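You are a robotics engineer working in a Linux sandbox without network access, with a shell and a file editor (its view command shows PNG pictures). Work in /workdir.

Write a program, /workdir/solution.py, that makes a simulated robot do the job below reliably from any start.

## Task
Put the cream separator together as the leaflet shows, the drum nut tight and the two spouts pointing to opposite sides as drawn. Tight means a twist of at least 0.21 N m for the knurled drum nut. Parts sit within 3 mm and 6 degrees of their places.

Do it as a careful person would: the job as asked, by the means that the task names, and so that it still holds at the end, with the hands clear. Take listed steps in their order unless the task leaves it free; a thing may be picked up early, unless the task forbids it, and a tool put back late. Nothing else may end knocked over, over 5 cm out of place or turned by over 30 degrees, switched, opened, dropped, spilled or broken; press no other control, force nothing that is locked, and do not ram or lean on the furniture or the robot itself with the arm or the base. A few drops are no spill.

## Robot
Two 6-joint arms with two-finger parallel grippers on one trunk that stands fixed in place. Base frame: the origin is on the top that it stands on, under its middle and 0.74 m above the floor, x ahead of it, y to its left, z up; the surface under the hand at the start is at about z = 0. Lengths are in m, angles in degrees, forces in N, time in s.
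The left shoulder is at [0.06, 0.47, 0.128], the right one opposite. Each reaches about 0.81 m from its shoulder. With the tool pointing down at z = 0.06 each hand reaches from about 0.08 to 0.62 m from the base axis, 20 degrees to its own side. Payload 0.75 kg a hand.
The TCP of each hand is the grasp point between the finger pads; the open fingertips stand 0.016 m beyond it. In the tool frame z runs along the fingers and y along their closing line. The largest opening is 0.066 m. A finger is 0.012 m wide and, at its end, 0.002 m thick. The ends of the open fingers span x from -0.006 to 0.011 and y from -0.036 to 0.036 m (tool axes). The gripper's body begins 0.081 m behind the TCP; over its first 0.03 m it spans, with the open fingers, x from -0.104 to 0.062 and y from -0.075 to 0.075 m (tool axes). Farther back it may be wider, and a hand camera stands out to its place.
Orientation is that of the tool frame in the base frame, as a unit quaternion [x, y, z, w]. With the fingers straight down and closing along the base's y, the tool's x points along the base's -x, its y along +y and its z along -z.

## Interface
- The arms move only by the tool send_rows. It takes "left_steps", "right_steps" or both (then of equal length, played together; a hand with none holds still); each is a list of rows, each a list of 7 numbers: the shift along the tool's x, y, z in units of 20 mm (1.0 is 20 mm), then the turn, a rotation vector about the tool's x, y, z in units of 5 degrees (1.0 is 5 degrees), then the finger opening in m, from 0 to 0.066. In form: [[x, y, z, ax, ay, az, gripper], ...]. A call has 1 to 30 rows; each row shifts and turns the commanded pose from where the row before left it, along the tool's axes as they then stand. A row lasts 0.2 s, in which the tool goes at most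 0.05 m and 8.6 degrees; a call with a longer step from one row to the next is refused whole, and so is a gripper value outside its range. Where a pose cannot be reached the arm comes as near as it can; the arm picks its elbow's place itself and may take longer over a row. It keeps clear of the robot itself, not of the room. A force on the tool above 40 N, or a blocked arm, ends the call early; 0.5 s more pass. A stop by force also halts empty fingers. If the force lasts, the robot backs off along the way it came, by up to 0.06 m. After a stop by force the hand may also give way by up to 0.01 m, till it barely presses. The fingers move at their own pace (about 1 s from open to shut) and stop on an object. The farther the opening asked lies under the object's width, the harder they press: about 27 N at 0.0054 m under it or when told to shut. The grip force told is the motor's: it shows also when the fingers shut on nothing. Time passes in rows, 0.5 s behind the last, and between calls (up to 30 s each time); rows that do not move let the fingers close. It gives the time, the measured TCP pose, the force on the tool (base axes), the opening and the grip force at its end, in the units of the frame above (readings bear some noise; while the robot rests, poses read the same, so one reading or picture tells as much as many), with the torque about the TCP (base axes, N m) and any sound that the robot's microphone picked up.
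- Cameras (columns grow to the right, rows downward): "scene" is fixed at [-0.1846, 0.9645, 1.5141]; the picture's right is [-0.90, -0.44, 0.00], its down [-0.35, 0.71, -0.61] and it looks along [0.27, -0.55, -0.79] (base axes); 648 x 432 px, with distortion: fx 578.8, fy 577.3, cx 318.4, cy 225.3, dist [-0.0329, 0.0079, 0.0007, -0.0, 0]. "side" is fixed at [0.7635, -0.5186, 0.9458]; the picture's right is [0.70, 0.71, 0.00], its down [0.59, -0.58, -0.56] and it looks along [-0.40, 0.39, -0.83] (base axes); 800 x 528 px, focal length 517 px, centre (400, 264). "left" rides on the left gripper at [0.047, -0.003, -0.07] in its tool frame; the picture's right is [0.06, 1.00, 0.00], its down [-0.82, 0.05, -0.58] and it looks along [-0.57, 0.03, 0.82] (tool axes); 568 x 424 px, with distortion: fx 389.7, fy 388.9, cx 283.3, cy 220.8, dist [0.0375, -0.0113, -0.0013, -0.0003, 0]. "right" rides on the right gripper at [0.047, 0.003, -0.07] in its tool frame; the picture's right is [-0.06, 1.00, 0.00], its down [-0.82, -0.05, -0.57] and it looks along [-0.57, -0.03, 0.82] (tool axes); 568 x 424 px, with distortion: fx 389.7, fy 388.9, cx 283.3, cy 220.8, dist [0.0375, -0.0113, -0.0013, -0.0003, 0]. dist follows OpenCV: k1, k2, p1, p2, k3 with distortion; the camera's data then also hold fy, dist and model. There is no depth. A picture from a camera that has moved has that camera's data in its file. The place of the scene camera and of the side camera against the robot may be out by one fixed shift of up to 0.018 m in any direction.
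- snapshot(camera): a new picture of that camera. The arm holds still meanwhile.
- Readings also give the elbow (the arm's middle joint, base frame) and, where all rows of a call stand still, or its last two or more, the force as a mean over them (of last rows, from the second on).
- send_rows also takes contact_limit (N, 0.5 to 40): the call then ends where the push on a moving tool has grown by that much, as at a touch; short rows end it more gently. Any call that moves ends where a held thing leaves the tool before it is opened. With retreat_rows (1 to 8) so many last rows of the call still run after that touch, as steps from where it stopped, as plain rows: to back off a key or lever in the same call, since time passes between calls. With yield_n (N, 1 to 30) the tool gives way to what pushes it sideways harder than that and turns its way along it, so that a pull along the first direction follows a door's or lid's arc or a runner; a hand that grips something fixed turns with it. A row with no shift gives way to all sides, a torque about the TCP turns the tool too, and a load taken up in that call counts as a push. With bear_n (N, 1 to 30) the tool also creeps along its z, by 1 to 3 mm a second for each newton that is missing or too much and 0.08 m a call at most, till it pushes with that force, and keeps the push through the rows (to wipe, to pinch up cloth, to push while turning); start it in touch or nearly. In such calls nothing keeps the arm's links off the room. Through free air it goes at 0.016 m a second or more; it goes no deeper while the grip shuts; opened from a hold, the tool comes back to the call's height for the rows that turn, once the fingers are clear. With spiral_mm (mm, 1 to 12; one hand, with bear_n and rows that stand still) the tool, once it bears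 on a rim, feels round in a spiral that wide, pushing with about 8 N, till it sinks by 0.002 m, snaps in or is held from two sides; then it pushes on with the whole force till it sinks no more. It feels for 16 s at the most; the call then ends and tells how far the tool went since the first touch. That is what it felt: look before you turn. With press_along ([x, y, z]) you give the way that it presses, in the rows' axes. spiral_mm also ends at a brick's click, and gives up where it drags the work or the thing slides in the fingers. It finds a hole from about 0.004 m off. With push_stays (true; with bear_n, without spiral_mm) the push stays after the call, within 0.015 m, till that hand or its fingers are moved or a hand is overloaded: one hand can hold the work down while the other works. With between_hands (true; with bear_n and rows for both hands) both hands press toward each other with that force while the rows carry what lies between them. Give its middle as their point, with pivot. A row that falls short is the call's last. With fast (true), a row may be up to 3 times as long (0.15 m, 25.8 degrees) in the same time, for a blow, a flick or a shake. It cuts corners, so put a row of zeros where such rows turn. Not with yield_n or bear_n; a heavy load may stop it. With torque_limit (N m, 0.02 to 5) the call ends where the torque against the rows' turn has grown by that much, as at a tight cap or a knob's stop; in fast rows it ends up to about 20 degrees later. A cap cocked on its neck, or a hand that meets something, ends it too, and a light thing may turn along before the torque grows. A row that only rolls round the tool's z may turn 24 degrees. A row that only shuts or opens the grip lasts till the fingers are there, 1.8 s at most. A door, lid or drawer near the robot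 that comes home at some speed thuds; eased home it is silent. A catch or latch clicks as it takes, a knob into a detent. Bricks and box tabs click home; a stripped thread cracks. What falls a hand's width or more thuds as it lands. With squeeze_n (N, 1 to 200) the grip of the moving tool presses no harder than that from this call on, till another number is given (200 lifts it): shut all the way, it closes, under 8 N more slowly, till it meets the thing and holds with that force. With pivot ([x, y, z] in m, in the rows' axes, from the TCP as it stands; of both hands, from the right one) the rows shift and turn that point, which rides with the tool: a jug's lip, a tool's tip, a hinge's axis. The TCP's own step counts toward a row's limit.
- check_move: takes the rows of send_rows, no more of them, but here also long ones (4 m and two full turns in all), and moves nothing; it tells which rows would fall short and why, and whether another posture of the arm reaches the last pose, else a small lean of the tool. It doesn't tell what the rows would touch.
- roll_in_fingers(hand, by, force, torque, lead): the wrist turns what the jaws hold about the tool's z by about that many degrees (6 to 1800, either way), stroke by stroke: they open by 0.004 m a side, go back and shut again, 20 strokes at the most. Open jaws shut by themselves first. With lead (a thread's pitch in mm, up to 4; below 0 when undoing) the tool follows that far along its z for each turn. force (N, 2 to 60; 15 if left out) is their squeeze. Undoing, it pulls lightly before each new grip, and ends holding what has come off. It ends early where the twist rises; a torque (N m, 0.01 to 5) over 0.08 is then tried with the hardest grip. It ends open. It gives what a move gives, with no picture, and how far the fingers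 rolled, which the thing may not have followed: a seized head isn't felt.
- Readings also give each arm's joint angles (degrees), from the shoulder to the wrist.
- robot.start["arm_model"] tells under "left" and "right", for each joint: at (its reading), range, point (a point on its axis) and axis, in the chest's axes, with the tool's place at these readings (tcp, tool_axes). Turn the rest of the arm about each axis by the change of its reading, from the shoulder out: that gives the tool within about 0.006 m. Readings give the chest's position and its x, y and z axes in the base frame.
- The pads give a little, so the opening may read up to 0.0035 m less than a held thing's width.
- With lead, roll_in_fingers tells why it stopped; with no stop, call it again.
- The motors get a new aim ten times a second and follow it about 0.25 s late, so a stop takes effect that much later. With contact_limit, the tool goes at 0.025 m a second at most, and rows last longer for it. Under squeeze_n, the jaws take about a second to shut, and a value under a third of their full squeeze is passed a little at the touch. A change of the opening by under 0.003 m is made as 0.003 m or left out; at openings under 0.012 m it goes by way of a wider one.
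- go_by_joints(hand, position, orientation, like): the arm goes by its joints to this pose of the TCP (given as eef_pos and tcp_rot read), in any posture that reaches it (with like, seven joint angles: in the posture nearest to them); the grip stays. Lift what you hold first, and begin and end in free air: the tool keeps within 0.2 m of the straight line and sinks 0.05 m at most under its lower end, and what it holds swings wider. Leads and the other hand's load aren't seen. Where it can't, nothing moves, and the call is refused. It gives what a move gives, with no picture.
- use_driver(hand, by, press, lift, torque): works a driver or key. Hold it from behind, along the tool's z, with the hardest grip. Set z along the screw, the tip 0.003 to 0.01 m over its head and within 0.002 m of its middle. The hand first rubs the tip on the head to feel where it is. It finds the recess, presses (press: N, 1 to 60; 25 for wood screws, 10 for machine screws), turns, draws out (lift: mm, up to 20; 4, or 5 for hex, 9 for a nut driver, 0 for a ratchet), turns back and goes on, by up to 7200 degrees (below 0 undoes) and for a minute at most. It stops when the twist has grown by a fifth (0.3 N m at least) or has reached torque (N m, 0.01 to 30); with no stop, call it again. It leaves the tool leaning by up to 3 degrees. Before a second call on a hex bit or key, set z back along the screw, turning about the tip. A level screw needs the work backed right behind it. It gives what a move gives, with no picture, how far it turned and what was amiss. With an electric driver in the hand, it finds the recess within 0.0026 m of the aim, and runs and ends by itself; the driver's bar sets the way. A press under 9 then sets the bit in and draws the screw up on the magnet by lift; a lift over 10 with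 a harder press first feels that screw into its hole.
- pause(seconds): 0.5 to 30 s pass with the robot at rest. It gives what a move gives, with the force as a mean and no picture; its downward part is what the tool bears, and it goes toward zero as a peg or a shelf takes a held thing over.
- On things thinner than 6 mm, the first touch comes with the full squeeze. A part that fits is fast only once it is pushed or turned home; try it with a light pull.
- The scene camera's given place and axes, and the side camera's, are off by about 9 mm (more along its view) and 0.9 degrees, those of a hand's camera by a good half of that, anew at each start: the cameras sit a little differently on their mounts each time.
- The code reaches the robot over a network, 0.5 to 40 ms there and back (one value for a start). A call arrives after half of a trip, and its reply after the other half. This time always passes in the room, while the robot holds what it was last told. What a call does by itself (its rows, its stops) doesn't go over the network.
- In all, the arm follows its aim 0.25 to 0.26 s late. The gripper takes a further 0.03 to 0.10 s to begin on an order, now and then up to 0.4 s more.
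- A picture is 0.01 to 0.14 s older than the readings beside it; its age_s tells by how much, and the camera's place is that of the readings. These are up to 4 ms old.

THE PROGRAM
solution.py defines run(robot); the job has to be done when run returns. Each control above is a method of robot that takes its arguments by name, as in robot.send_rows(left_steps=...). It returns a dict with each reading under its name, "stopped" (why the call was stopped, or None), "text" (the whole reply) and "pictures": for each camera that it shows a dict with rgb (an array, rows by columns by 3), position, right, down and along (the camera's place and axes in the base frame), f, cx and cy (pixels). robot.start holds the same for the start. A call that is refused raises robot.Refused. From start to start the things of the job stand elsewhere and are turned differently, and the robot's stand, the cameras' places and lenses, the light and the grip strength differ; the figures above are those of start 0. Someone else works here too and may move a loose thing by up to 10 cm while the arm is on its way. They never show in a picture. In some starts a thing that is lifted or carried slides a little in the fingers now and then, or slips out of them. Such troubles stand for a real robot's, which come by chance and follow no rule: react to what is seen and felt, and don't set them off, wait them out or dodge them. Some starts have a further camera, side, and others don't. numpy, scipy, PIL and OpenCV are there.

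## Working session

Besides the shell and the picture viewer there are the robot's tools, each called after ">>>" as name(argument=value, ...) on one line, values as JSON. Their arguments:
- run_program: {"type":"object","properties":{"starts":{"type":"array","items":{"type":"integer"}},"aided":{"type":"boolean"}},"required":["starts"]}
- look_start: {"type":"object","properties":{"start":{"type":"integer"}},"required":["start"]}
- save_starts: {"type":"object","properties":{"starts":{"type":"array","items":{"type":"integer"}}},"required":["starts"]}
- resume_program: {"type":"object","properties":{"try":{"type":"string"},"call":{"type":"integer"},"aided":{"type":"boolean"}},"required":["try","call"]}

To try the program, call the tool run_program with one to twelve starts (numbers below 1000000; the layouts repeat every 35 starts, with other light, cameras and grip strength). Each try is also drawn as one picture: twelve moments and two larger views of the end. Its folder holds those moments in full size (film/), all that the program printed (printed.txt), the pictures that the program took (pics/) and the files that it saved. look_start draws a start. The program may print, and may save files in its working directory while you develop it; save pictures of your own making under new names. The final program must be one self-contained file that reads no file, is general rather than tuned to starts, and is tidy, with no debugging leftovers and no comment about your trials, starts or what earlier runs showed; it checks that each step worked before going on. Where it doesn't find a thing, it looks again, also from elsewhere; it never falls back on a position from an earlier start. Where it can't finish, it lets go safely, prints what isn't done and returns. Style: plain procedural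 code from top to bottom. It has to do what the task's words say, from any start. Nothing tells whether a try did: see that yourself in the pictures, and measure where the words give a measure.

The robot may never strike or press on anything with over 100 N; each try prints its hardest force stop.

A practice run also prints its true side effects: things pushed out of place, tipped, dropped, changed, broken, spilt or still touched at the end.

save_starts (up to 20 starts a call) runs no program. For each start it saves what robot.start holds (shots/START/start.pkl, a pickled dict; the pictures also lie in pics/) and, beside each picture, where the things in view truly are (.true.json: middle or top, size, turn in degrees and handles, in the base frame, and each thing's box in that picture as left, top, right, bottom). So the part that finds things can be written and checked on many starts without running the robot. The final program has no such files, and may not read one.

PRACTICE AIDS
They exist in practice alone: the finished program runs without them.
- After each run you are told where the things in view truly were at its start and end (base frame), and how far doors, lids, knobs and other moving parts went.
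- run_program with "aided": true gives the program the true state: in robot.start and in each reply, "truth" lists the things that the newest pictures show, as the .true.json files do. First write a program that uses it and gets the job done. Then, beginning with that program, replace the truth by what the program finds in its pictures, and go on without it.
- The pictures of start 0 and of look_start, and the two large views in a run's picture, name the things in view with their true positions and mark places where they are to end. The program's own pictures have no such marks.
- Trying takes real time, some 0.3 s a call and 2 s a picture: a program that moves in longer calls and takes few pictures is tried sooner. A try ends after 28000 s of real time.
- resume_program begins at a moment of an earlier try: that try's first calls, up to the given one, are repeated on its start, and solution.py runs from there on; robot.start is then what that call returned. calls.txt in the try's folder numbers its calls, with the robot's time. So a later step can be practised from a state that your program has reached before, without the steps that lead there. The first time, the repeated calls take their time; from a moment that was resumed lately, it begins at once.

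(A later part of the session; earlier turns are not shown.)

View /workdir/dev/v/c.png

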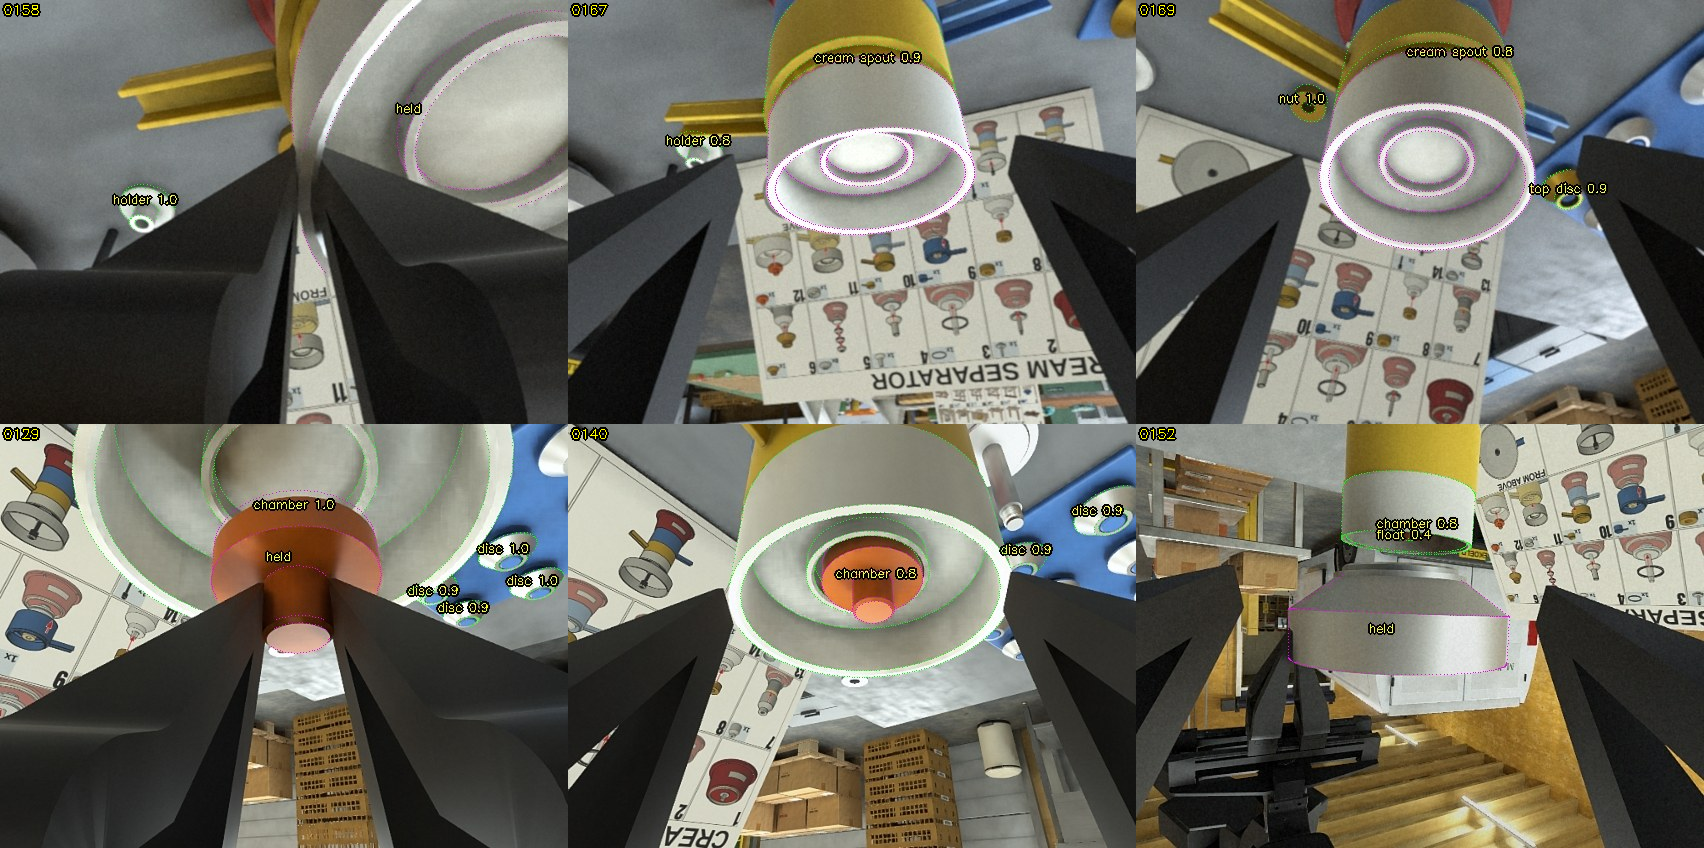

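```bash
cd /workdir; ls; wc -l src/*; grep -n "def " src/70_handling.py src/90_main.py
```

```text
__pycache__
dev
pics
runs
shots
solution.py
src
start0
   182 src/10_head.py
    83 src/20_shapes.py
   255 src/30_vision.py
   100 src/35_room.py
   236 src/40_motion.py
   141 src/50_model.py
   318 src/60_finding.py
   259 src/65_looking.py
   793 src/70_handling.py
    59 src/90_main.py
  2426 total
src/70_handling.py:6:def part(name, mate, seat, entry, tips, width, opening, squeeze, wall=0.0, drop=0.0, yaw=None, stroke=0.0,
src/70_handling.py:47:def mate_of(w, step):
src/70_handling.py:51:def seat_of(w, step, yaw, height=0.0):
src/70_handling.py:56:def hover_height(w, step):
src/70_handling.py:63:def grip_on(step, yaw, tilt, side):
src/70_handling.py:71:def rise_of(step, thing=None):
src/70_handling.py:77:def shortfall(thing, grip):
src/70_handling.py:83:def way_out(step, thing, grip):
src/70_handling.py:88:def strain(arm, poses):
src/70_handling.py:98:def crowding(w, arm, poses, openings, *but):
src/70_handling.py:105:def taking(arm, step, thing, yaw, tilt, side):
src/70_handling.py:118:def placing(w, arm, step, yaw, tilt, side):
src/70_handling.py:126:def pick_crowding(w, thing, pick, aside):
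src/70_handling.py:137:def cheapest_plan(w, thing, options):
src/70_handling.py:154:def plan_step(w, step, thing):
src/70_handling.py:171:def plan_aside(w, thing):
src/70_handling.py:185:def read_yaw(w, thing, view=None):
src/70_handling.py:197:def next_plan(w, step):
src/70_handling.py:200:    def laid_out():
src/70_handling.py:227:def measure_anew(w, view, thing):
src/70_handling.py:247:def grip_spread(arm, shift, spin):
src/70_handling.py:254:def gripping(arm, step):
src/70_handling.py:259:def check_grip(arm, step):
src/70_handling.py:264:def reach_for(w, arm, thing, grip):
src/70_handling.py:281:def pick_up(w, plan):
src/70_handling.py:316:def over_machine(w, arm):
src/70_handling.py:320:def lift(w, arm, step, height):
src/70_handling.py:327:def measure_hold(w, arm, step, view, known=False):
src/70_handling.py:359:def look_from_aside(w, arm, step):
src/70_handling.py:381:def holding_at(w, arm, step, height):
src/70_handling.py:386:def height_above(arm, step):
src/70_handling.py:391:def count_as_fallen(w, arm, step):
src/70_handling.py:398:def hold_at(w, arm, step, pose):
src/70_handling.py:417:def bring(w, arm, step):
src/70_handling.py:431:def lower(w, arm, start, way):
src/70_handling.py:436:def press_down(w, arm, rows, **options):
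src/70_handling.py:441:def centre_on_axis(w, arm, step, aim):
src/70_handling.py:454:def put_in(w, arm, step):
src/70_handling.py:478:def swing(w, arm, step, grip, height, start, end):
src/70_handling.py:489:def turn_nut(w, arm, step, height, stages):
src/70_handling.py:504:def take_off(w, arm, step, nut):
src/70_handling.py:514:def screw_down(w, arm, step, nut):
src/70_handling.py:517:    def around(height):
src/70_handling.py:542:def measure_height(w, arm, step, thing, height):
src/70_handling.py:556:def let_go(w, arm, step):
src/70_handling.py:565:def free_gaps(w, places):
src/70_handling.py:576:def free_spots(w, thing, stances):
src/70_handling.py:594:def release_stances(arm):
src/70_handling.py:610:def put_down(w, arm):
src/70_handling.py:629:def look_at_seat(w, arm, step, thing, swing=0.0):
src/70_handling.py:646:def astray(w, step, thing):
src/70_handling.py:651:def in_place(w, step, thing):
src/70_handling.py:659:def easiest(w, ways, opening, *but):
src/70_handling.py:673:def push_to_middle(w, step, thing):
src/70_handling.py:692:def point_spout(w, step, thing):
src/70_handling.py:717:def check_seat(w, step, thing):
src/70_handling.py:739:def back_off(w):
src/70_handling.py:759:def fetch(w, step):
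src/70_handling.py:770:def set_in(w, step):
src/70_handling.py:783:def do_step(w, step):
src/90_main.py:6:def wake(robot):
src/90_main.py:19:def persist(w, action, step):
src/90_main.py:31:def check_spout(w, step):
src/90_main.py:35:def clear_hands(w):
src/90_main.py:45:def run(robot):
```

```bash
cd /workdir; cat src/70_handling.py | sed -n 1,420p
```

```text
# ---------------------------------------------------------------------------------------------
# Handling the parts

def part(name, mate, seat, entry, tips, width, opening, squeeze, wall=0.0, drop=0.0, yaw=None, stroke=0.0,
         feel=False, play=False):
    """A step of the leaflet. The part is centred on its mate and ends at the height seat; entry
    above that it begins to be guided, and drop above that it is let go. The fingertips take it
    at the height tips of the part: across its middle, or by its wall at this radius. It ends
    turned by yaw against the base, and the hand has to be able to turn it by stroke there.
    With feel, the grip and the mate are firm enough to feel for the way in. With play, it can
    shift on its seat."""
    return Record(**locals())


STEPS = [
    part("bottom", "base", 67, 13, tips=50, width=14, opening=40, squeeze=200, stroke=90 * DEG, feel=True),
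    part("seal", "bottom", 88, 3.5, tips=2.5, width=3.7, opening=16, squeeze=8, wall=28.1, drop=4.8),
    part("distributor", "bottom", 91, 76, tips=44, width=20.2, opening=44, squeeze=20, feel=True),
    *[part("disc", "distributor", 95 + 3.5 * k, 37.5 - 3.5 * k, tips=-5.5, width=51, opening=64, squeeze=14,
           drop=8.5 - 0.2 * k) for k in range(8)],
    part("top disc", "distributor", 123, 9, tips=17, width=27.6, opening=46, squeeze=20, feel=True),
    part("hood", "bottom", 92, 18, tips=56, width=36.2, opening=54, squeeze=25, feel=True),
    part("nut", "hood", 154.4, 12.6, tips=6, width=32, opening=48, squeeze=200, drop=8.6, stroke=100 * DEG),
    part("skim spout", "base", 65, 7, tips=57.5, width=7.6, opening=24, squeeze=200, wall=47.3, yaw=90 * DEG,
         play=True),
    part("cream spout", "skim spout", 125, 7, tips=43.5, width=7.6, opening=24, squeeze=200, wall=47.3,
         yaw=-90 * DEG, play=True),
    part("chamber", "cream spout", 171, 7, tips=22, width=4.2, opening=22, squeeze=200, wall=49, play=True),
    part("float", "chamber", 183, 8, tips=15, width=16, opening=34, squeeze=15, play=True),
    part("bowl", "chamber", 203, 7, tips=48, width=3.7, opening=24, squeeze=200, wall=84.1, play=True),
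    part("tap", "bowl", 213, 18.5, tips=70, width=22, opening=44, squeeze=200, play=True),
]
RIM_GRIPS = {                          # for parts that cannot be taken from their top
    "top disc": dict(tips=-5.5, width=51, opening=64),
    "hood": dict(tips=-2, width=3.8, opening=22, wall=29.1),
    "float": dict(tips=-0.5, width=40, opening=56),
}
HAND_TILTS = -46 * DEG, 62 * DEG       # beyond these the hand's body comes lower than the fingers
TIGHT = 0.21                           # N m
WRIST_FRICTION = 0.05                  # N m, which the twist's reading has on top
PITCH = 1.5
CLEAR = 14.0                           # how much higher the fingers leave a part than they come to it


def mate_of(w, step):
    return next(thing for thing in [w.base] + w.stack if thing.name == step.mate)


def seat_of(w, step, yaw, height=0.0):
    """The pose of a part at this height above its place."""
    return frame([*mate_of(w, step).pose[:2, 3], step.seat + height], turn(yaw * Z))


def hover_height(w, step):
    """How far above its place a part is clear of the machine."""
    reach = SHAPES[step.name].radius + 10
    top = max(thing.pose[2, 3] + z for thing in [w.base] + w.stack for r, z in thing.shape.profile if r < reach)
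    return max(top - step.seat, step.entry) + 22


def grip_on(step, yaw, tilt, side):
    """The tool's pose in the frame of the part. Tilted fingers meet it a little behind their
    tips. On the seal the hand leans outward, to clear the drum's stem."""
    axes = turn(-5 * DEG * side * (step.name == "seal") * X) @ pointing(0, tilt)
    tips = np.array([(6 if step.wall else 3) * np.sin(tilt), side * step.wall, step.tips])
    return frame(rotation=turn(yaw * Z)) @ frame(tips - axes @ TIPS, axes)


def rise_of(step, thing=None):
    """From how far away the fingers come straight to a part."""
    form, lean = SHAPES[step.name], 0.0 if thing is None else lean_of(thing.pose)
    return (form.height - step.tips if lean < 120 * DEG else max(step.tips, 5)) + 10 + 20 * np.sin(lean)


def shortfall(thing, grip):
    """By how much what a part lies on keeps the fingertips from going as low as they should."""
    ground = lowest(thing.shape, thing.pose)
    return max(ground - carry(thing.pose @ grip, TIPS)[2], 0) if ground < 10 else 0.0


def way_out(step, thing, grip):
    """The way by which the fingers come to a part: from above, but to a wall along that."""
    return -np.sign(grip[2, 2]) * thing.pose[:3, 2] if step.wall else Z


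def strain(arm, poses):
    """A cost for how near these poses are to the arm's limits."""
    path = [joints_for(arm, pose) for pose in poses]
    if any(q is None or joint_room(arm, q) < 4 * DEG for q in path):
        return np.inf
    _, _, elbow, roll, bend, spin = np.array(path).T / DEG
    return np.max(np.maximum(52 - elbow, 0) ** 2 / 100 + np.maximum(elbow - 150, 0) ** 2 / 25
                  + np.maximum(28 - bend, 0) ** 2 / 100 + (roll / 70) ** 2 + (spin / 120) ** 2)


def crowding(w, arm, poses, openings, *but):
    """A cost for how near the hand comes to things at these poses and openings."""
    cloud = np.vstack([hand_points(opening, False) for opening in openings])
    gap = room(w, arm, [joints_for(arm, pose) for pose in poses], cloud, *but).min()
    return (16 / gap) ** 2 if gap > 2 else np.inf


def taking(arm, step, thing, yaw, tilt, side):
    """A way to take a part. It costs more the more the hand leans, above all along its closing line,
    and if it is like one that has failed."""
    grip = grip_on(step, yaw, tilt, side)
    short = shortfall(thing, grip)
    pose = raised(thing.pose @ grip, short)
    poses = [pose, moved(pose, way_out(step, thing, grip) * max(rise_of(step, thing), 35))]
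    cost = np.inf if pose[2, 2] > -0.2 else (strain(arm, poses) + ((np.pi - lean_of(pose)) / (34 * DEG)) ** 2
                                             + (tilt / (34 * DEG)) ** 2 + (pose[2, 1] / 0.1) ** 2)
    cost += 8 * sum(arm is other and np.abs(pose - old)[:3, :3].max() < 0.4 for other, old in thing.tried)
    return Record(arm=arm, step=step, yaw=yaw, tilt=tilt, grip=grip, short=short, poses=poses, cost=cost, crowding=None)


def placing(w, arm, step, yaw, tilt, side):
    """A way to put a part in its place."""
    hover = max(hover_height(w, step), step.drop + rise_of(step) + CLEAR)
    poses = [seat_of(w, step, swing, height) @ grip_on(step, yaw, tilt, side)
             for swing in {-step.stroke / 2, 0, step.stroke / 2} for height in (step.drop, hover)]
    return Record(yaw=yaw, poses=poses, cost=strain(arm, poses), crowding=None)


def pick_crowding(w, thing, pick, aside):
    """A cost for how near the hand comes to things when it takes a part, that part included."""
    step, (pose, away) = pick.step, pick.poses
    fingers = carry(pose, hand_points(step.opening, False))
    closed = carry(pose, hand_points(step.width + 4))
    if (gaps_to(thing, np.vstack([fingers, fingers + 10 * unit((away - pose)[:3, 3])])).min() <= 1
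            or (aside and gaps_to(thing, closed).min() == 0)):
        return np.inf
    return crowding(w, pick.arm, pick.poses, (step.opening, step.width), thing)


def cheapest_plan(w, thing, options):
    """A plan from the best of these pairs of a way to take a part and a way to place it, if any."""
    best = (np.inf, None, None)
    for cost, pick, place in sorted([(pick.cost + place.cost + 0.5 * (pick.arm is not w.working), pick, place)
                                     for pick, place in options], key=lambda option: option[0]):
        if cost >= best[0]:
            break
        if pick.crowding is None:
            pick.crowding = pick_crowding(w, thing, pick, not place.poses)
        if place.crowding is None:
            place.crowding = crowding(w, pick.arm, place.poses, [pick.step.width + 9], thing)
        best = min(best, (cost + pick.crowding + place.crowding, pick, place), key=lambda option: option[0])
    cost, pick, place = best
    return pick and Record(step=pick.step, thing=thing, arm=pick.arm, tilt=pick.tilt, grip=pick.grip, cost=cost,
                           tries=0, aside=not place.poses, place_yaw=place.yaw, seat_yaw=place.yaw - pick.yaw)


def plan_step(w, step, thing):
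    """The hand and the grip that suit both taking a part and putting it in its place."""
    options = []
    for arm in w.arms.values():
        yaws = bearing_of(arm, w.base.pose[:3, 3]) + span(70, 10) * DEG
        for tilt, side in grid(np.arange(0, 50, 7) * DEG, (-1, 1) if step.wall else [0]):
            places = [placing(w, arm, step, yaw, tilt, side) for yaw in yaws]
            if step.yaw is None:
                picks = [taking(arm, step, thing, yaw, tilt, side)
                         for yaw in span(180, 90 if thing.turned else 15) * DEG]
                options += [(pick, place) for pick in picks for place in places]
            else:
                options += [(taking(arm, step, thing, place.yaw - step.yaw - yaw_of(w.base.pose), tilt, side), place)
                            for place in places]
    return cheapest_plan(w, thing, [(pick, place) for pick, place in options if pick.short < 2.5])


def plan_aside(w, thing):
    """The hand and the grip that suit taking a part to another spot, if possible so as to stand it up."""
    usual, options = next(step for step in STEPS if step.name == thing.name), []
    for changes in filter(None, (vars(usual), RIM_GRIPS.get(thing.name))):
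        for tilt in span(175, 7) * DEG:
            step = Record(**{**vars(usual), **changes})
            step.tips += 5.5 * (1 - np.cos(tilt))
            left = abs(tilt - np.clip(tilt, *HAND_TILTS))
            anywhere = Record(yaw=0.0, poses=[], cost=left / (1.5 * DEG), crowding=0.0)
            options += [(taking(arm, step, thing, yaw, tilt, side), anywhere) for arm in w.arms.values()
                        for yaw, side in grid(span(170, 10) * DEG, (-1, 1) if step.wall else [0])]
    return cheapest_plan(w, thing, options)


def read_yaw(w, thing, view=None):
    """Finds which way a spout points, with further pictures if this one does not show it."""
    if view and find_yaw(w, thing, [view]):
        return
    arm = take_turn(w, min(w.arms.values(), key=lambda arm: length(thing.pose[:3, 3] - SHOULDER[arm.hand])))
    for swing in np.array([0, 60, -60]) * DEG:
        view = study(w, look_closely(w, arm, thing, bearing_of(arm, thing.pose[:3, 3]) + swing, 0, back=90), thing)
        if find_yaw(w, thing, [view]):
            return
    raise Mishap(f"the channel of the {thing.name} is not seen")


def next_plan(w, step):
    """How to get on with a step: by fetching a part for it, or else by first standing that part, or
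    one that is in its way, at another spot."""
    def laid_out():
        return [thing for thing in present(w) if thing.state in ("standing", "loose") and thing.name != "holder"]

    if step.name in missing(w):
        find_again(w, step.name, 3 if any(thing.name == step.name for thing in laid_out()) else 30)
    parts = sorted([thing for thing in laid_out() if thing.name == step.name],
                   key=lambda thing: (thing.state != "loose", thing.misses, -min(thing.hits, 1.5), thing.pose[0, 3]))
    if not parts:
        raise Mishap(f"the {step.name} is not found")
    for thing in parts:
        if step.yaw is not None and not thing.turned:
            read_yaw(w, thing)
        plan = plan_step(w, step, thing) or (thing.state == "loose" and plan_aside(w, thing))
        if plan:
            return plan
    for thing in sorted(laid_out(), key=lambda thing: length((thing.pose - parts[0].pose)[:2, 3]))[1:4]:
        without = Record(**{**vars(w), "things": present(w, thing)})
        plan = plan_step(without, step, parts[0]) and plan_aside(w, thing)
        if plan:
            return plan
    plan = plan_aside(w, parts[0])
    if not plan:
        forget(w, parts[0])
        raise Mishap(f"the {step.name} is out of reach")
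    return plan


def measure_anew(w, view, thing):
    """Studies a close view of a thing. Tells whether the thing is there."""
    sighting, form = sighting_of(study(w, view, thing), thing), thing.shape
    if thing.state == "loose":
        fit = locate(view, form, thing.pose, 5, present(w, thing))
        if convincing(view, form, fit, 0.45):
            thing.pose = aligned(thing.pose, grounded(view, form, fit.pose))
        return convincing(view, form, fit, 0.45)
    if sighting and sighting.trust < 0.35:
        former, seen = make_thing(thing.name, thing.pose.copy(), "gone"), view.pose @ sighting.pose
        lies = thing.state == "standing" and (abs(seen[2, 3] - form.rest) > 4 or lean_of(seen) > 6 * DEG)
        for other in w.views if lies else w.views[:-1]:
            if sighting_of(other, thing):
                sighting_of(other, thing).thing = former
        calibrate(w, 3)
        if lies:
            thing.pose, thing.state = aligned(thing.pose, grounded(view, form, seen)), "loose"
    return sighting is not None


def grip_spread(arm, shift, spin):
    """The covariance of a hold that is unsure by a shift at the fingertips and a turn about them."""
    lever = np.eye(6)
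    lever[:3, 3:] = np.cross(np.eye(3), arm.hold[:3, 3] - TIPS).T
    return lever @ spread(shift, spin) @ lever.T


def gripping(arm, step):
    """Whether the fingers have closed on something as wide as the part."""
    return max(step.width - 4.5, 0.45) < arm.width < step.width + 5


def check_grip(arm, step):
    if not gripping(arm, step):
        raise Mishap(f"the {step.name} is not in the fingers")


def reach_for(w, arm, thing, grip):
    """Brings the open fingers down around a part. As they may touch something there, the arm
    does not keep what it learns about its trailing."""
    short, trail = shortfall(thing, grip), arm.trail.copy()
    pose = raised(thing.pose @ grip, short)
    try:
        glide(w, arm, pose, 5)
        if tool_pose(arm)[2, 3] < pose[2, 3] + 12:
            settle(w, arm, pose, TIPS, 1.0, 1.0 + short, 3)
        if tool_pose(arm)[2, 3] > pose[2, 3] + 7:
            raise Mishap(f"the fingers came down on the {thing.name}")
        if short > 2.5:
            press_down(w, arm, rows=5, bear_n=2)
    finally:
        arm.trail = trail


def pick_up(w, plan):
    """Fetches a part by this plan."""
    arm, step, thing, w.plan = take_turn(w, plan.arm), plan.step, plan.thing, plan
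    thing.tried.append((arm, thing.pose @ plan.grip))
    if w.measured is not arm and not plan.aside:
        measure_anew(w, look_closely(w, arm, mate_of(w, step), plan.place_yaw, plan.tilt), mate_of(w, step))
        w.measured = arm
    (x, y, z), planned = -(thing.pose @ plan.grip)[:3, 0], thing.pose.copy()
    view = look_closely(w, arm, thing, np.arctan2(y, x), max(np.arcsin(z), 0))
    if not measure_anew(w, view, thing):
        forget(w, thing)
        study(w, view)
        raise Mishap(f"the {step.name} is not where it was")
    if step.yaw is not None and lean_of(thing.pose) < 45 * DEG:
        find_yaw(w, thing, [view])
    if length(turn_between(planned, thing.pose)) > 8 * DEG:
        thing.tried.clear()
        raise Mishap(f"the {step.name} has been turned")
    arm.opening, start = step.opening, run_up(arm, thing.pose @ plan.grip, TIPS, shortfall(thing, plan.grip))
    travel(w, arm, moved(start, way_out(step, thing, plan.grip) * rise_of(step, thing)))
    if not measure_anew(w, snapshot(w, arm), thing):
        thing.misses += 1
        raise Mishap(f"the {step.name} is not where it was")
    reach_for(w, arm, thing, plan.grip)
    hold = invert(tool_pose(arm)) @ thing.pose
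    set_fingers(w, arm, 0, step.squeeze)
    check_grip(arm, step)
    forget(w, thing)
    arm.held = make_thing(step.name, thing.pose.copy(), "held")
    arm.hold = moved(hold, Y * (invert(plan.grip) - hold)[1, 3])
    arm.unsure = grip_spread(arm, 0.6, np.array([3 if step.wall else 1, 1.5, 1]) * DEG)
    w.things.append(arm.held)
    lift(w, arm, step, 28)


def over_machine(w, arm):
    return length((tool_pose(arm) @ arm.hold - w.base.pose)[:2, 3]) < 20


def lift(w, arm, step, height):
    """Lifts the held part straight up; over the machine, until it is clear of it."""
    if over_machine(w, arm):
        height = hover_height(w, step) - height_above(arm, step)
    rise(w, arm, tool_pose(arm), height)


def measure_hold(w, arm, step, view, known=False):
    """Refines how the part sits in the hand, from a view of either hand; unless that is about
    known, the part may have swung far. Tells whether it shows."""
    thing, tool = arm.held, tool_pose(arm)
    form, expected, others = thing.shape, tool @ arm.hold, present(w, arm.held)
    fit = locate(view, form, expected, 3, others)
    if not known and not convincing(view, form, fit, 0.85):
        swings = grid(span(28, 4), span(24 if step.wall else 0, 4)) @ [Y, np.cross(Y, arm.hold[:3, 2])] * DEG
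        swung = [tool @ turned_about(arm.hold, TIPS, swing) for swing in swings]
        fit = best_fit(view, form, fit, swung, sight_shifts(view, expected, 7, 7), others)
    if not convincing(view, form, fit, 0.45):
        return False
    thing.pose, sighting = fit.pose, make_sighting(view, thing, fit)
    study(w, view, None if w.plan.aside else mate_of(w, step))
    camera, weight = invert(tool_pose(arm)) @ view.pose, sighting.weight
    if view.arm is not arm:
        weight = loosened(weight, sighting.pose[:3, 3], 0.3, 0.025)
        arm.unsure = arm.unsure + grip_spread(arm, 0.7, 0.0)
    seen, axes = camera @ sighting.pose, np.kron(np.eye(2), camera[:3, :3])
    weight = axes @ weight @ axes.T
    gap = np.r_[(seen - arm.hold)[:3, 3], np.cross(arm.hold[:3, 2], seen[:3, 2])]
    slid = grip_spread(arm, np.array([4, 0.4, 4]), np.array([10, 10, 10] if step.wall else [3, 10, 3]) * DEG)
    for unsure in (arm.unsure + grip_spread(arm, 0.2, 0.3 * DEG), arm.unsure + slid):
        gain = np.linalg.solve(np.eye(6) + weight @ unsure, weight)
        if gap @ gain @ gap < 20:
            break
    change = unsure @ gain @ gap
    arm.hold, arm.unsure = moved(arm.hold, change[:3], change[3:]), unsure - unsure @ gain @ unsure
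    thing.pose = tool_pose(arm) @ arm.hold
    return True


def look_from_aside(w, arm, step):
    """Has the other hand look at the held part, and tells whether it shows. That also shows how
    the drum bottom's square hub is turned."""
    other, thing, hub, seen = other_arm(w, arm), arm.held, step.name == "bottom" and not w.plan.aside, False
    thing.pose = tool_pose(arm) @ arm.hold
    try:
        for swing in np.array([0, 30, -30] if hub else [0]) * DEG:
            view = look_closely(w, other, thing, bearing_of(other, thing.pose[:3, 3]) + swing, 56 * DEG, 0.1,
                                0 if hub else 70)
            seen, before = measure_hold(w, arm, step, view), yaw_of(thing.pose)
            if seen and hub and find_yaw(w, thing, [view]):
                arm.hold = invert(tool_pose(arm)) @ thing.pose
                square = yaw_of(w.base.pose)
                turned = w.plan.seat_yaw + yaw_of(thing.pose) - before
                w.plan.seat_yaw = square + np.round((turned - square) / (90 * DEG)) * 90 * DEG
                break
    except Mishap:
        pass
    park(w, other)
    return seen


def holding_at(w, arm, step, height):
    """The tool's pose that has the held part upright at this height above its place."""
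    return seat_of(w, step, w.plan.seat_yaw, height) @ invert(arm.hold)


def height_above(arm, step):
    """How far the held part is above its place."""
    return carry(tool_pose(arm), arm.hold[:3, 3])[2] - step.seat


def count_as_fallen(w, arm, step):
    """The seal hangs aslant in the fingers and is carried so. Takes for its hold the level pose
    that it will fall into about its lowest point."""
    lowest = carry(arm.hold, step.wall * unit(local(arm.hold, TIPS) * [1, 1, 0]))
    arm.hold = turned_about(arm.hold, lowest, np.cross(arm.hold[:3, 2], w.plan.grip[2, :3]))


def hold_at(w, arm, step, pose):
    """Brings the held part to a pose in free air and measures how it sits in the hand. The hand's
    own camera sees little of a large part, so the other hand looks at that first. Tells whether
    the part shows."""
    known = False
    for attempt in range(3):
        travel(w, arm, pose @ invert(arm.hold))
        check_grip(arm, step)
        if attempt == 0 and arm.held.shape.radius > 45:
            known = look_from_aside(w, arm, step)
        if not (measure_hold(w, arm, step, snapshot(w, arm), known) or known or look_from_aside(w, arm, step)):
            return False
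        if step.name == "seal":
            count_as_fallen(w, arm, step)
        if step.name == "seal" or lean_of(invert(pose) @ arm.held.pose) < 2 * DEG:
            break
    return True


def bring(w, arm, step):
    """Brings the held part to just above where it begins to be guided."""
    hover = hover_height(w, step)
    if not hold_at(w, arm, step, seat_of(w, step, w.plan.seat_yaw, hover)):
```

```bash
cd /workdir; cat src/70_handling.py | sed -n 420,800p; cat src/90_main.py
```

```text
    if not hold_at(w, arm, step, seat_of(w, step, w.plan.seat_yaw, hover)):
        raise Mishap(f"the {step.name} is not seen in the hand")
    if step.name == "bottom" or (w.plan.tries > 1 and arm.held.shape.colour != "black"):
        look_from_aside(w, arm, step)
    over, entry = holding_at(w, arm, step, hover - 10), holding_at(w, arm, step, step.entry + 3)
    settle(w, arm, over, arm.hold[:3, 3], 2.0, 5.0, 4)
    start = run_up(arm, entry, arm.hold[:3, 3], 9)
    drive(w, arm, straight_path(arm, tool_pose(arm), start, 10) + straight_path(arm, start, entry, 3.5))
    settle(w, arm, entry, arm.hold[:3, 3], 0.5, 2.0)


def lower(w, arm, start, way):
    """Lowers the arm's aim by so much from this pose."""
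    drive(w, arm, straight_path(arm, start, raised(start, -way), 3.5 + way / 12), False)


def press_down(w, arm, rows, **options):
    """Lets the hand sink until it bears lightly on what is under it."""
    send_poses(w, arm, [arm.command] * rows, press_along=(-tool_pose(arm)[2, :3]).tolist(), **options)


def centre_on_axis(w, arm, step, aim):
    """Eases the held part off its seat and down again until it is on the machine's axis, so that
    the play of the parts does not add up."""
    for _ in range(3):
        miss = (w.base.pose - tool_pose(arm) @ arm.hold)[:3, 3] * [1, 1, 0]
        if length(miss) < 0.8:
            return
        aim = moved(aim, miss - Z * (1 + carry(aim, arm.hold[:3, 3])[2] - step.seat))
        above = raised(aim, 4.5)
        drive(w, arm, straight_path(arm, tool_pose(arm), above, 3.5) + straight_path(arm, above, aim, 3.5), False)
        check_grip(arm, step)


def put_in(w, arm, step):
    """Lowers the part in short stages, so that it does not press hard where it catches, and feels
    for the way in where it does. Tells whether it gets down."""
    end, aim = step.drop or -1.5, holding_at(w, arm, step, step.entry + 3)
    presses = [dict(rows=5, bear_n=2)] + [dict(rows=2, bear_n=5, spiral_mm=3)] * step.feel
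    for stop in [stop for stop in (*(step.entry - np.array([4.5, 11, 17.5])), 6) if stop > end + 2.5] + [end]:
        way, enough = height_above(arm, step) - stop, max(stop, 0) + (3.5 if stop == step.drop else 2.3)
        if way > 1.5:
            lower(w, arm, aim, way)
            aim = raised(aim, -way)
        for options in presses:
            check_grip(arm, step)
            if height_above(arm, step) > enough:
                press_down(w, arm, **options)
                aim = frame(tool_pose(arm)[:3, 3], aim[:3, :3])
        if height_above(arm, step) > max(enough, 4):
            return False
    if step.name in ("bottom", "tap"):
        measure_hold(w, arm, step, snapshot(w, arm))
    if step.play and height_above(arm, step) < 4:
        centre_on_axis(w, arm, step, aim)
    return height_above(arm, step) < step.drop + 4


def swing(w, arm, step, grip, height, start, end):
    """Turns the hand about the machine's axis from one angle to another, the way that the thread
    leads from this height."""
    angles = start + (end - start) * eased(int(abs(end - start) / (7.8 * DEG) + 2.2))
    path = [joints_for(arm, seat_of(w, step, w.plan.seat_yaw + angle,
                                    height + PITCH * (angle - start) / (360 * DEG)) @ grip) for angle in angles]
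    if any(q is None for q in path):
        raise Mishap("a turn is out of reach")
    drive(w, arm, path, arm.opening > 0)


def turn_nut(w, arm, step, height, stages):
    """One stroke on the nut, in so many stages. Gives the highest twist that is felt after one."""
    angles, twist = np.linspace(step.stroke / 2, -step.stroke / 2, stages + 1), 0.0
    set_fingers(w, arm, 0, step.squeeze)
    for start, end in zip(angles, angles[1:]):
        swing(w, arm, step, w.plan.grip, height + PITCH * (start - angles[0]) / (360 * DEG), start, end)
        twist = max(twist, (-arm.twist - WRIST_FRICTION) / np.cos(w.plan.tilt))
        if twist > 1.4 * TIGHT:
            break
    set_fingers(w, arm, step.opening)
    renew_aim(w, arm)
    swing(w, arm, step, w.plan.grip, height - 0.5, end, angles[0])
    return twist


def take_off(w, arm, step, nut):
    """Takes the nut between the fingers back to the table. It has slid over the thread, as it does
    only when it is upside down."""
    set_fingers(w, arm, 0, step.squeeze)
    arm.held, arm.hold, nut.state, w.placed, w.plan.aside = nut, invert(w.plan.grip), "held", None, True
    lift(w, arm, step, 28)
    put_down(w, arm)
    nut.pose = end_for_end(nut)


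def screw_down(w, arm, step, nut):
    """Turns the nut on, stroke by stroke, until it sits on the hood and is tight. The fingers
    slip over its knurl before they can harm the thread."""
    def around(height):
        return seat_of(w, step, w.plan.seat_yaw + step.stroke / 2, height) @ w.plan.grip

    heights, twists, arm.opening = [nut.pose[2, 3] - step.seat], [0.0], step.opening
    travel(w, arm, around(heights[0] + rise_of(step)))
    glide(w, arm, around(heights[0]), 5)
    while max(twists) < 1.4 * TIGHT and sum(twist > 1.05 * TIGHT for twist in twists) < 3:
        settle(w, arm, around(heights[-1]), TIPS, 1.8, 1.5, 3)
        heights.append(measure_height(w, arm, step, nut, heights[-1]))
        if heights[-1] < min(heights[-2] - 4, 2):
            glide(w, arm, around(heights[-1]), 5)
            take_off(w, arm, step, nut)
            raise Mishap("the nut is upside down")
        if len(heights) > 9 and heights[-1] > heights[-9] - 1:
            w.placed = None if heights[-1] > step.drop else nut
            raise Mishap("the nut does not get tight")
        stuck = len(heights) > 5 and heights[-1] > heights[-5] - 0.6
        twists.append(turn_nut(w, arm, step, heights[-1], 14 if heights[-1] < 0.9 or stuck else 1))
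    height = measure_height(w, arm, step, nut, heights[-1])
    glide(w, arm, around(height + rise_of(step) + CLEAR), 7)
    if height > 2.5:
        raise Mishap("the nut is tight before it is down")
    nut.pose, nut.state = seat_of(w, step, 0, height), "seated"


def measure_height(w, arm, step, thing, height):
    """How far the part between the open fingers is above its place."""
    view, thing.pose = snapshot(w, arm), seat_of(w, step, w.plan.seat_yaw, height)
    study(w, view)
    fit = locate(view, thing.shape, thing.pose, 3)
    if not convincing(view, thing.shape, fit, 0.45):
        if height > step.drop:
            forget(w, thing)
            w.placed = None
        raise Mishap(f"the {step.name} is not seen")
    thing.pose = aligned(thing.pose, fit.pose)
    return fit.pose[2, 3] - step.seat


def let_go(w, arm, step):
    """Opens the fingers and lifts them off the part."""
    thing, pose = arm.held, tool_pose(arm)
    thing.pose, thing.state, arm.held = pose @ arm.hold, "loose", None
    set_fingers(w, arm, min(step.width + (9 if step.wall else 14), WIDE))
    rise(w, arm, pose, rise_of(step) + CLEAR, True)
    return thing


def free_gaps(w, places):
    """How far these places on the table are from all that stands or lies there, the rack included."""
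    free = np.ones(((TABLE[1] - TABLE[0]) / 4).astype(int)[::-1], np.uint8)
    for thing in present(w, w.working.held) + w.fixtures:
        hull = cv2.convexHull(((carry(thing.pose, shape_points(thing.shape))[:, :2] - TABLE[0]) / 4).astype(np.int32))
        on_rack = thing.name == "peg" or ("disc" in thing.name and thing.state == "standing")
        cv2.polylines(cv2.fillConvexPoly(free, hull, 0), [hull], True, 0, 20 if on_rack or thing.name == "seal" else 1)
    columns, rows = np.clip((places[..., :2] - TABLE[0]) / 4, 0, np.array(free.shape[::-1]) - 1).astype(int).T
    return 4 * cv2.distanceTransform(free, cv2.DIST_L2, 5)[rows, columns].T


def free_spots(w, thing, stances):
    """The best poses in which to leave a part in one of these stances, each with its cost: on the
    table or, for a disc, on a bare peg."""
    spots = CELLS[(CELLS[:, 0] < w.leaflet.pose[0, 3] - 60) & (length(CELLS - MIDDLE) < 360)] * [1, 1, 0]
    points, yaws, found = shape_points(thing.shape), span(170, 20) * DEG, []
    points = np.vstack([points[::len(points) // 60 + 1], points[:8]])
    for awkward, stance in stances:
        poses = [frame(rotation=turn(yaw * Z)) @ stance for yaw in yaws]
        gaps = free_gaps(w, np.array([carry(pose, points) + spots[:, None] for pose in poses])).min(2)
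        for pose, gap in zip(poses, gaps):
            costs = awkward + (40 / np.maximum(gap, 1)) ** 2 + (length(spots - MIDDLE) / 150) ** 2
            found += [(costs[index], moved(pose, spots[index])) for index in np.argsort(costs)[:20] if gap[index] > 8]
    for peg in w.fixtures if "disc" in thing.name else []:
        if peg.name == "peg" and not any(overlap(peg, other) for other in present(w, thing)):
            found += [(0.0, moved(peg.pose, Z * thing.shape.rest, yaw * Z)) for yaw in yaws]
    return found


def release_stances(arm):
    """How the held part can be let go over the table, each with a cost: upright, leaning so little
    that it rights itself, or at least less than before. The hand stays clear of the table."""
    form, found = arm.held.shape, []
    tipping = 0.92 * np.arctan2(form.profile[0, 0], 0.45 * form.height)
    for lean in span(176, 4) * DEG:
        stance = frame(rotation=turn(lean * unit(arm.hold[1, :3] * [1, 1, 0])))
        stance = raised(stance, -lowest(form, stance))
        tool = stance @ invert(arm.hold)
        fall = max(7 - carry(tool, hand_points(arm.width + 14, False))[:, 2].min(), -carry(tool, TIPS)[2], 0)
        cost = 0 if lean == 0 else 12 + 25 * abs(lean) / tipping if abs(lean) < tipping else 130 + 45 * abs(lean)
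        if tool[2, 2] < -0.25 and fall < 25:
            found.append((cost + fall ** 2 / 6, raised(stance, fall)))
    return sorted(found, key=lambda entry: entry[0])[:10]


def put_down(w, arm):
    """Sets the held part down at a free spot, a spout turned the way that it is to point. Unless
    it is left upright, it has to be found anew."""
    step, ways = w.plan.step, []
    for cost, spot in free_spots(w, arm.held, release_stances(arm)):
        askew = 0.0 if step.yaw is None else min(abs(wrap(yaw_of(spot) - step.yaw)) / (20 * DEG), 4)
        pose = spot @ invert(arm.hold)
        ways.append((arm, cost + askew ** 2, [raised(pose, rise_of(step) + CLEAR), pose, pose]))
    spot = easiest(w, ways, step.width + 14)[1][-1] @ arm.hold
    stands = hold_at(w, arm, step, raised(spot, 35)) and lean_of(spot) < DEG and spot[2, 3] < arm.held.shape.rest + 7
    glide(w, arm, raised(spot @ invert(arm.hold), 3), 5)
    if stands:
        press_down(w, arm, rows=5, bear_n=2)
    thing = let_go(w, arm, step)
    thing.pose, thing.turned = spot, step.yaw is not None
    if not stands:
        forget(w, thing)


def look_at_seat(w, arm, step, thing, swing=0.0):
    """Measures a part that was let go on the machine. Gives a sighting if it is seen there."""
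    form, others = thing.shape, present(w, thing)
    seat = thing.pose = seat_of(w, step, w.plan.seat_yaw)
    view = look_closely(w, arm, thing, w.plan.place_yaw + swing, min(w.plan.tilt, 20 * DEG))
    study(w, view, mate_of(w, step))
    fit, w.measured = locate(view, form, seat, 3, others), arm
    if not convincing(view, form, fit, 0.6):
        poses = [moved(seat, height * Z, (x * DEG, y * DEG, 0))
                 for x, y, height in grid(span(24, 6), span(24, 6), np.arange(0, step.entry + 8, 10))]
        fit = best_fit(view, form, fit, poses, sight_shifts(view, seat, 8, 6), others)
    if not convincing(view, form, fit, 0.45) or (step.name == "disc" and fit.pose[2, 3] < step.seat - 2.3):
        return None
    thing.pose = aligned(seat, fit.pose)
    return make_sighting(view, thing, fit)


def astray(w, step, thing):
    """By what angle a spout points beside where the leaflet wants it."""
    return wrap(yaw_of(thing.pose) - yaw_of(w.base.pose) - step.yaw)


def in_place(w, step, thing):
    """Whether a part is on its seat."""
    miss = (thing.pose - seat_of(w, step, 0))[:3, 3]
    if step.name == "seal":
        return length(miss[:2]) < 1.1 and lean_of(thing.pose) < 2.5 * DEG
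    return length(miss[:2]) < 3 and abs(miss[2]) < 2.5 and lean_of(thing.pose) < 4 * DEG


def easiest(w, ways, opening, *but):
    """Of these ways, each an arm, a cost and the poses that it passes, the arm and poses that suit
    best. The last pose is the one that touches a part."""
    best = (np.inf, None, None)
    for arm, cost, poses in sorted(ways, key=lambda way: way[1]):
        if cost < best[0]:
            cost += strain(arm, poses)
        if cost < best[0]:
            best = min(best, (cost + crowding(w, arm, poses[:-1], [opening], *but), arm, poses), key=lambda way: way[0])
    if best[1] is None:
        raise Mishap("a part cannot be put right")
    return take_turn(w, best[1]), best[2]


def push_to_middle(w, step, thing):
    """Pushes the seal off the step that it rides on, with the slanted back of a finger."""
    x, y = (thing.pose - seat_of(w, step, 0))[:2, 3]
    outside, ways = 39 + np.hypot(x, y), []
    for tilt, side, askew in grid((35 * DEG, 42 * DEG, 49 * DEG), (-1, 1), span(30, 15) * DEG):
        axes, yaw = pointing(0, tilt), np.arctan2(y, x) - side * 90 * DEG + askew
        poses = [seat_of(w, step, yaw) @ frame([0, side * radius, height] - axes @ (12.4, -side * 9.3, -2), axes)
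                 for radius, height in ((outside, 24), (outside, 4), (27.5, 4))]
        ways += [(arm, (askew / (12 * DEG)) ** 2, poses) for arm in w.arms.values()]
    arm, (over, beside, inside) = easiest(w, ways, 0, thing)
    set_fingers(w, arm, 0, 10)
    travel(w, arm, over)
    glide(w, arm, beside, 6)
    glide(w, arm, inside, 3, False)
    glide(w, arm, beside, 6, False)
    glide(w, arm, over, 6)
    park(w, arm)


def point_spout(w, step, thing):
    """Looks along a spout's channel and, while it points astray, leads it round between the fingers."""
    for _ in range(6):
        before, ways = thing.pose.copy(), []
        for tilt, askew in grid(np.arange(35, 66, 10) * DEG, span(20, 20) * DEG):
            axes = pointing(np.pi + askew, tilt)
            poses = [before @ frame([97, 0, thing.shape.box[0, 2] + 2] - axes @ (TIPS + back * Z), axes)
                     for back in (110, 45, 0, 0)]
            ways += [(arm, (askew / (12 * DEG)) ** 2, poses) for arm in w.arms.values()]
        arm, (far, near, astride, _) = easiest(w, ways, WIDE, thing)
        read_yaw(w, thing, study(w, picture_from(w, arm, far)))
        if abs(astray(w, step, thing)) < 2.5 * DEG:
            return
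        found, spin = wrap(yaw_of(thing.pose) - yaw_of(before)), -np.clip(astray(w, step, thing), -15 * DEG, 15 * DEG)
        if abs(found) < 15 * DEG and arm is w.working:
            travel(w, arm, turned_about(near, before[:3, 3], found * Z))
            glide(w, arm, turned_about(astride, before[:3, 3], found * Z), 6)
            set_fingers(w, arm, 21 if abs(astride[:3, 1] @ before[:3, 0]) < 0.1 else 27, 10)
            glide(w, arm, turned_about(astride, before[:3, 3], (found + spin) * Z), 2, False)
            set_fingers(w, arm, WIDE)
            glide(w, arm, turned_about(near, before[:3, 3], (found + spin) * Z), 8)
            thing.pose = moved(thing.pose, spin=spin * Z)
    raise Mishap(f"the {step.name} points astray")


def check_seat(w, step, thing):
    """Looks at a part that was let go, from another side too if it seems out of its place."""
    for swing in np.array([0, 0, 0, 0, 0] if step.name == "seal" else [0, 40]) * DEG:
        sighting = look_at_seat(w, w.working, step, thing, swing)
        view = w.views[-1]
        if sighting and step.yaw is not None:
            read_yaw(w, thing, view)
        if sighting and in_place(w, step, thing):
            thing.pose, thing.state = frame(thing.pose[:3, 3], turn(yaw_of(thing.pose) * Z)), "seated"
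            view.sightings.append(sighting)
            calibrate(w)
            if step.yaw is not None and abs(astray(w, step, thing)) > 3.5 * DEG:
                point_spout(w, step, thing)
            return
        if sighting and step.name == "seal":
            push_to_middle(w, step, thing)
    thing.turned, w.placed = step.yaw is not None, None
    if not sighting:
        forget(w, thing)
    raise Mishap(f"the {step.name} does not sit in its place")


def back_off(w):
    """After a mishap, lifts the working hand clear, with its part if it still has one. A part that
    has slipped out over the machine is looked for in its place first."""
    arm, step = w.working, w.plan.step
    if arm.held and not gripping(arm, step):
        arm.held.pose = tool_pose(arm) @ arm.hold
        if over_machine(w, arm) and not w.plan.aside:
            w.placed = arm.held
        else:
            forget(w, arm.held)
            arm.held = None
    if arm.held and arm.held is w.placed:
        let_go(w, arm, step)
    elif arm.held:
        lift(w, arm, step, 10)
    elif arm.opening < WIDE:
        set_fingers(w, arm, max(arm.opening, step.opening))
        rise(w, arm, tool_pose(arm), rise_of(step))


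def fetch(w, step):
    """Gets a part for this step into a hand. One that has not gone in at four tries is taken anew."""
    for _ in range(4):
        if not w.working.held:
            pick_up(w, next_plan(w, step))
        if not w.plan.aside and w.plan.tries < 4:
            return w.working
        put_down(w, w.working)
    raise Mishap(f"the {step.name} cannot be taken the right way")


def set_in(w, step):
    """Fetches a part and lets it go in its place, the nut at the start of its thread."""
    arm = fetch(w, step)
    w.plan.tries += 1
    bring(w, arm, step)
    if not put_in(w, arm, step):
        raise Mishap(f"the {step.name} does not go in")
    w.placed = arm.held
    if step.name == "nut":
        swing(w, arm, step, invert(arm.hold), height_above(arm, step) - 0.5, 0, -step.stroke / 2)
    let_go(w, arm, step)


def do_step(w, step):
    """Puts a part in its place and checks that it sits there."""
    if not w.placed:
        set_in(w, step)
    if step.name == "nut":
        screw_down(w, w.working, step, w.placed)
    else:
        check_seat(w, step, w.placed)
    w.stack.append(w.placed)
    w.placed = None
    forget_pictures(w)


# ---------------------------------------------------------------------------------------------
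# The job

def wake(robot):
    fixtures = [make_thing("pole", frame())] + [make_thing("arm foot", frame(place * [1, 1, 0]))
                                                for place in SHOULDER.values()]
    w = Record(robot=robot, arms={hand: make_arm(hand) for hand in HANDS}, working=None, things=[], views=[],
               fixtures=fixtures, floor=100.0, base=None, leaflet=None, last_seen=dict.fromkeys(SHAPES, frame(MIDDLE)),
               stack=[], plan=None, placed=None, measured=None)
    take_reading(w, robot.start)
    for hand, arm in w.arms.items():
        arm.command = read_pose(robot.start, hand)
        find_mount(arm, robot.start["pictures"][hand])
    return w


def persist(w, action, step):
    """Does something for a step of the leaflet, beginning anew after each mishap or broken fit."""
    for attempt in range(14):
        try:
            if attempt and w.plan:
                back_off(w)
            return action(w, step)
        except (Mishap, ValueError, IndexError) as trouble:
            reason = str(trouble)
    raise Mishap(reason)


def check_spout(w, step):
    point_spout(w, step, next(thing for thing in w.stack if thing.name == step.name))


def clear_hands(w):
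    """Sets down what a hand still holds and takes the hands aside."""
    arm = w.working
    for action in (lambda: w.plan and back_off(w), lambda: arm.held and put_down(w, arm), lambda: park(w, arm)):
        try:
            action()
        except Mishap as mishap:
            print(f"The {arm.hand} hand may not be clear: {mishap}.")


def run(robot):
    w = wake(robot)
    try:
        survey(w)
        for step in STEPS:
            persist(w, do_step, step)
        for step in STEPS:
            if step.yaw is not None:
                persist(w, check_spout, step)
        print("The cream separator is put together.")
    except Mishap as mishap:
        undone = dict.fromkeys(step.name for step in STEPS[len(w.stack):]) or ["the way the spouts point"]
        print(f"Stopped, since {mishap}. Not done: {', '.join(undone)}.")
    if w.working:
        clear_hands(w)
```

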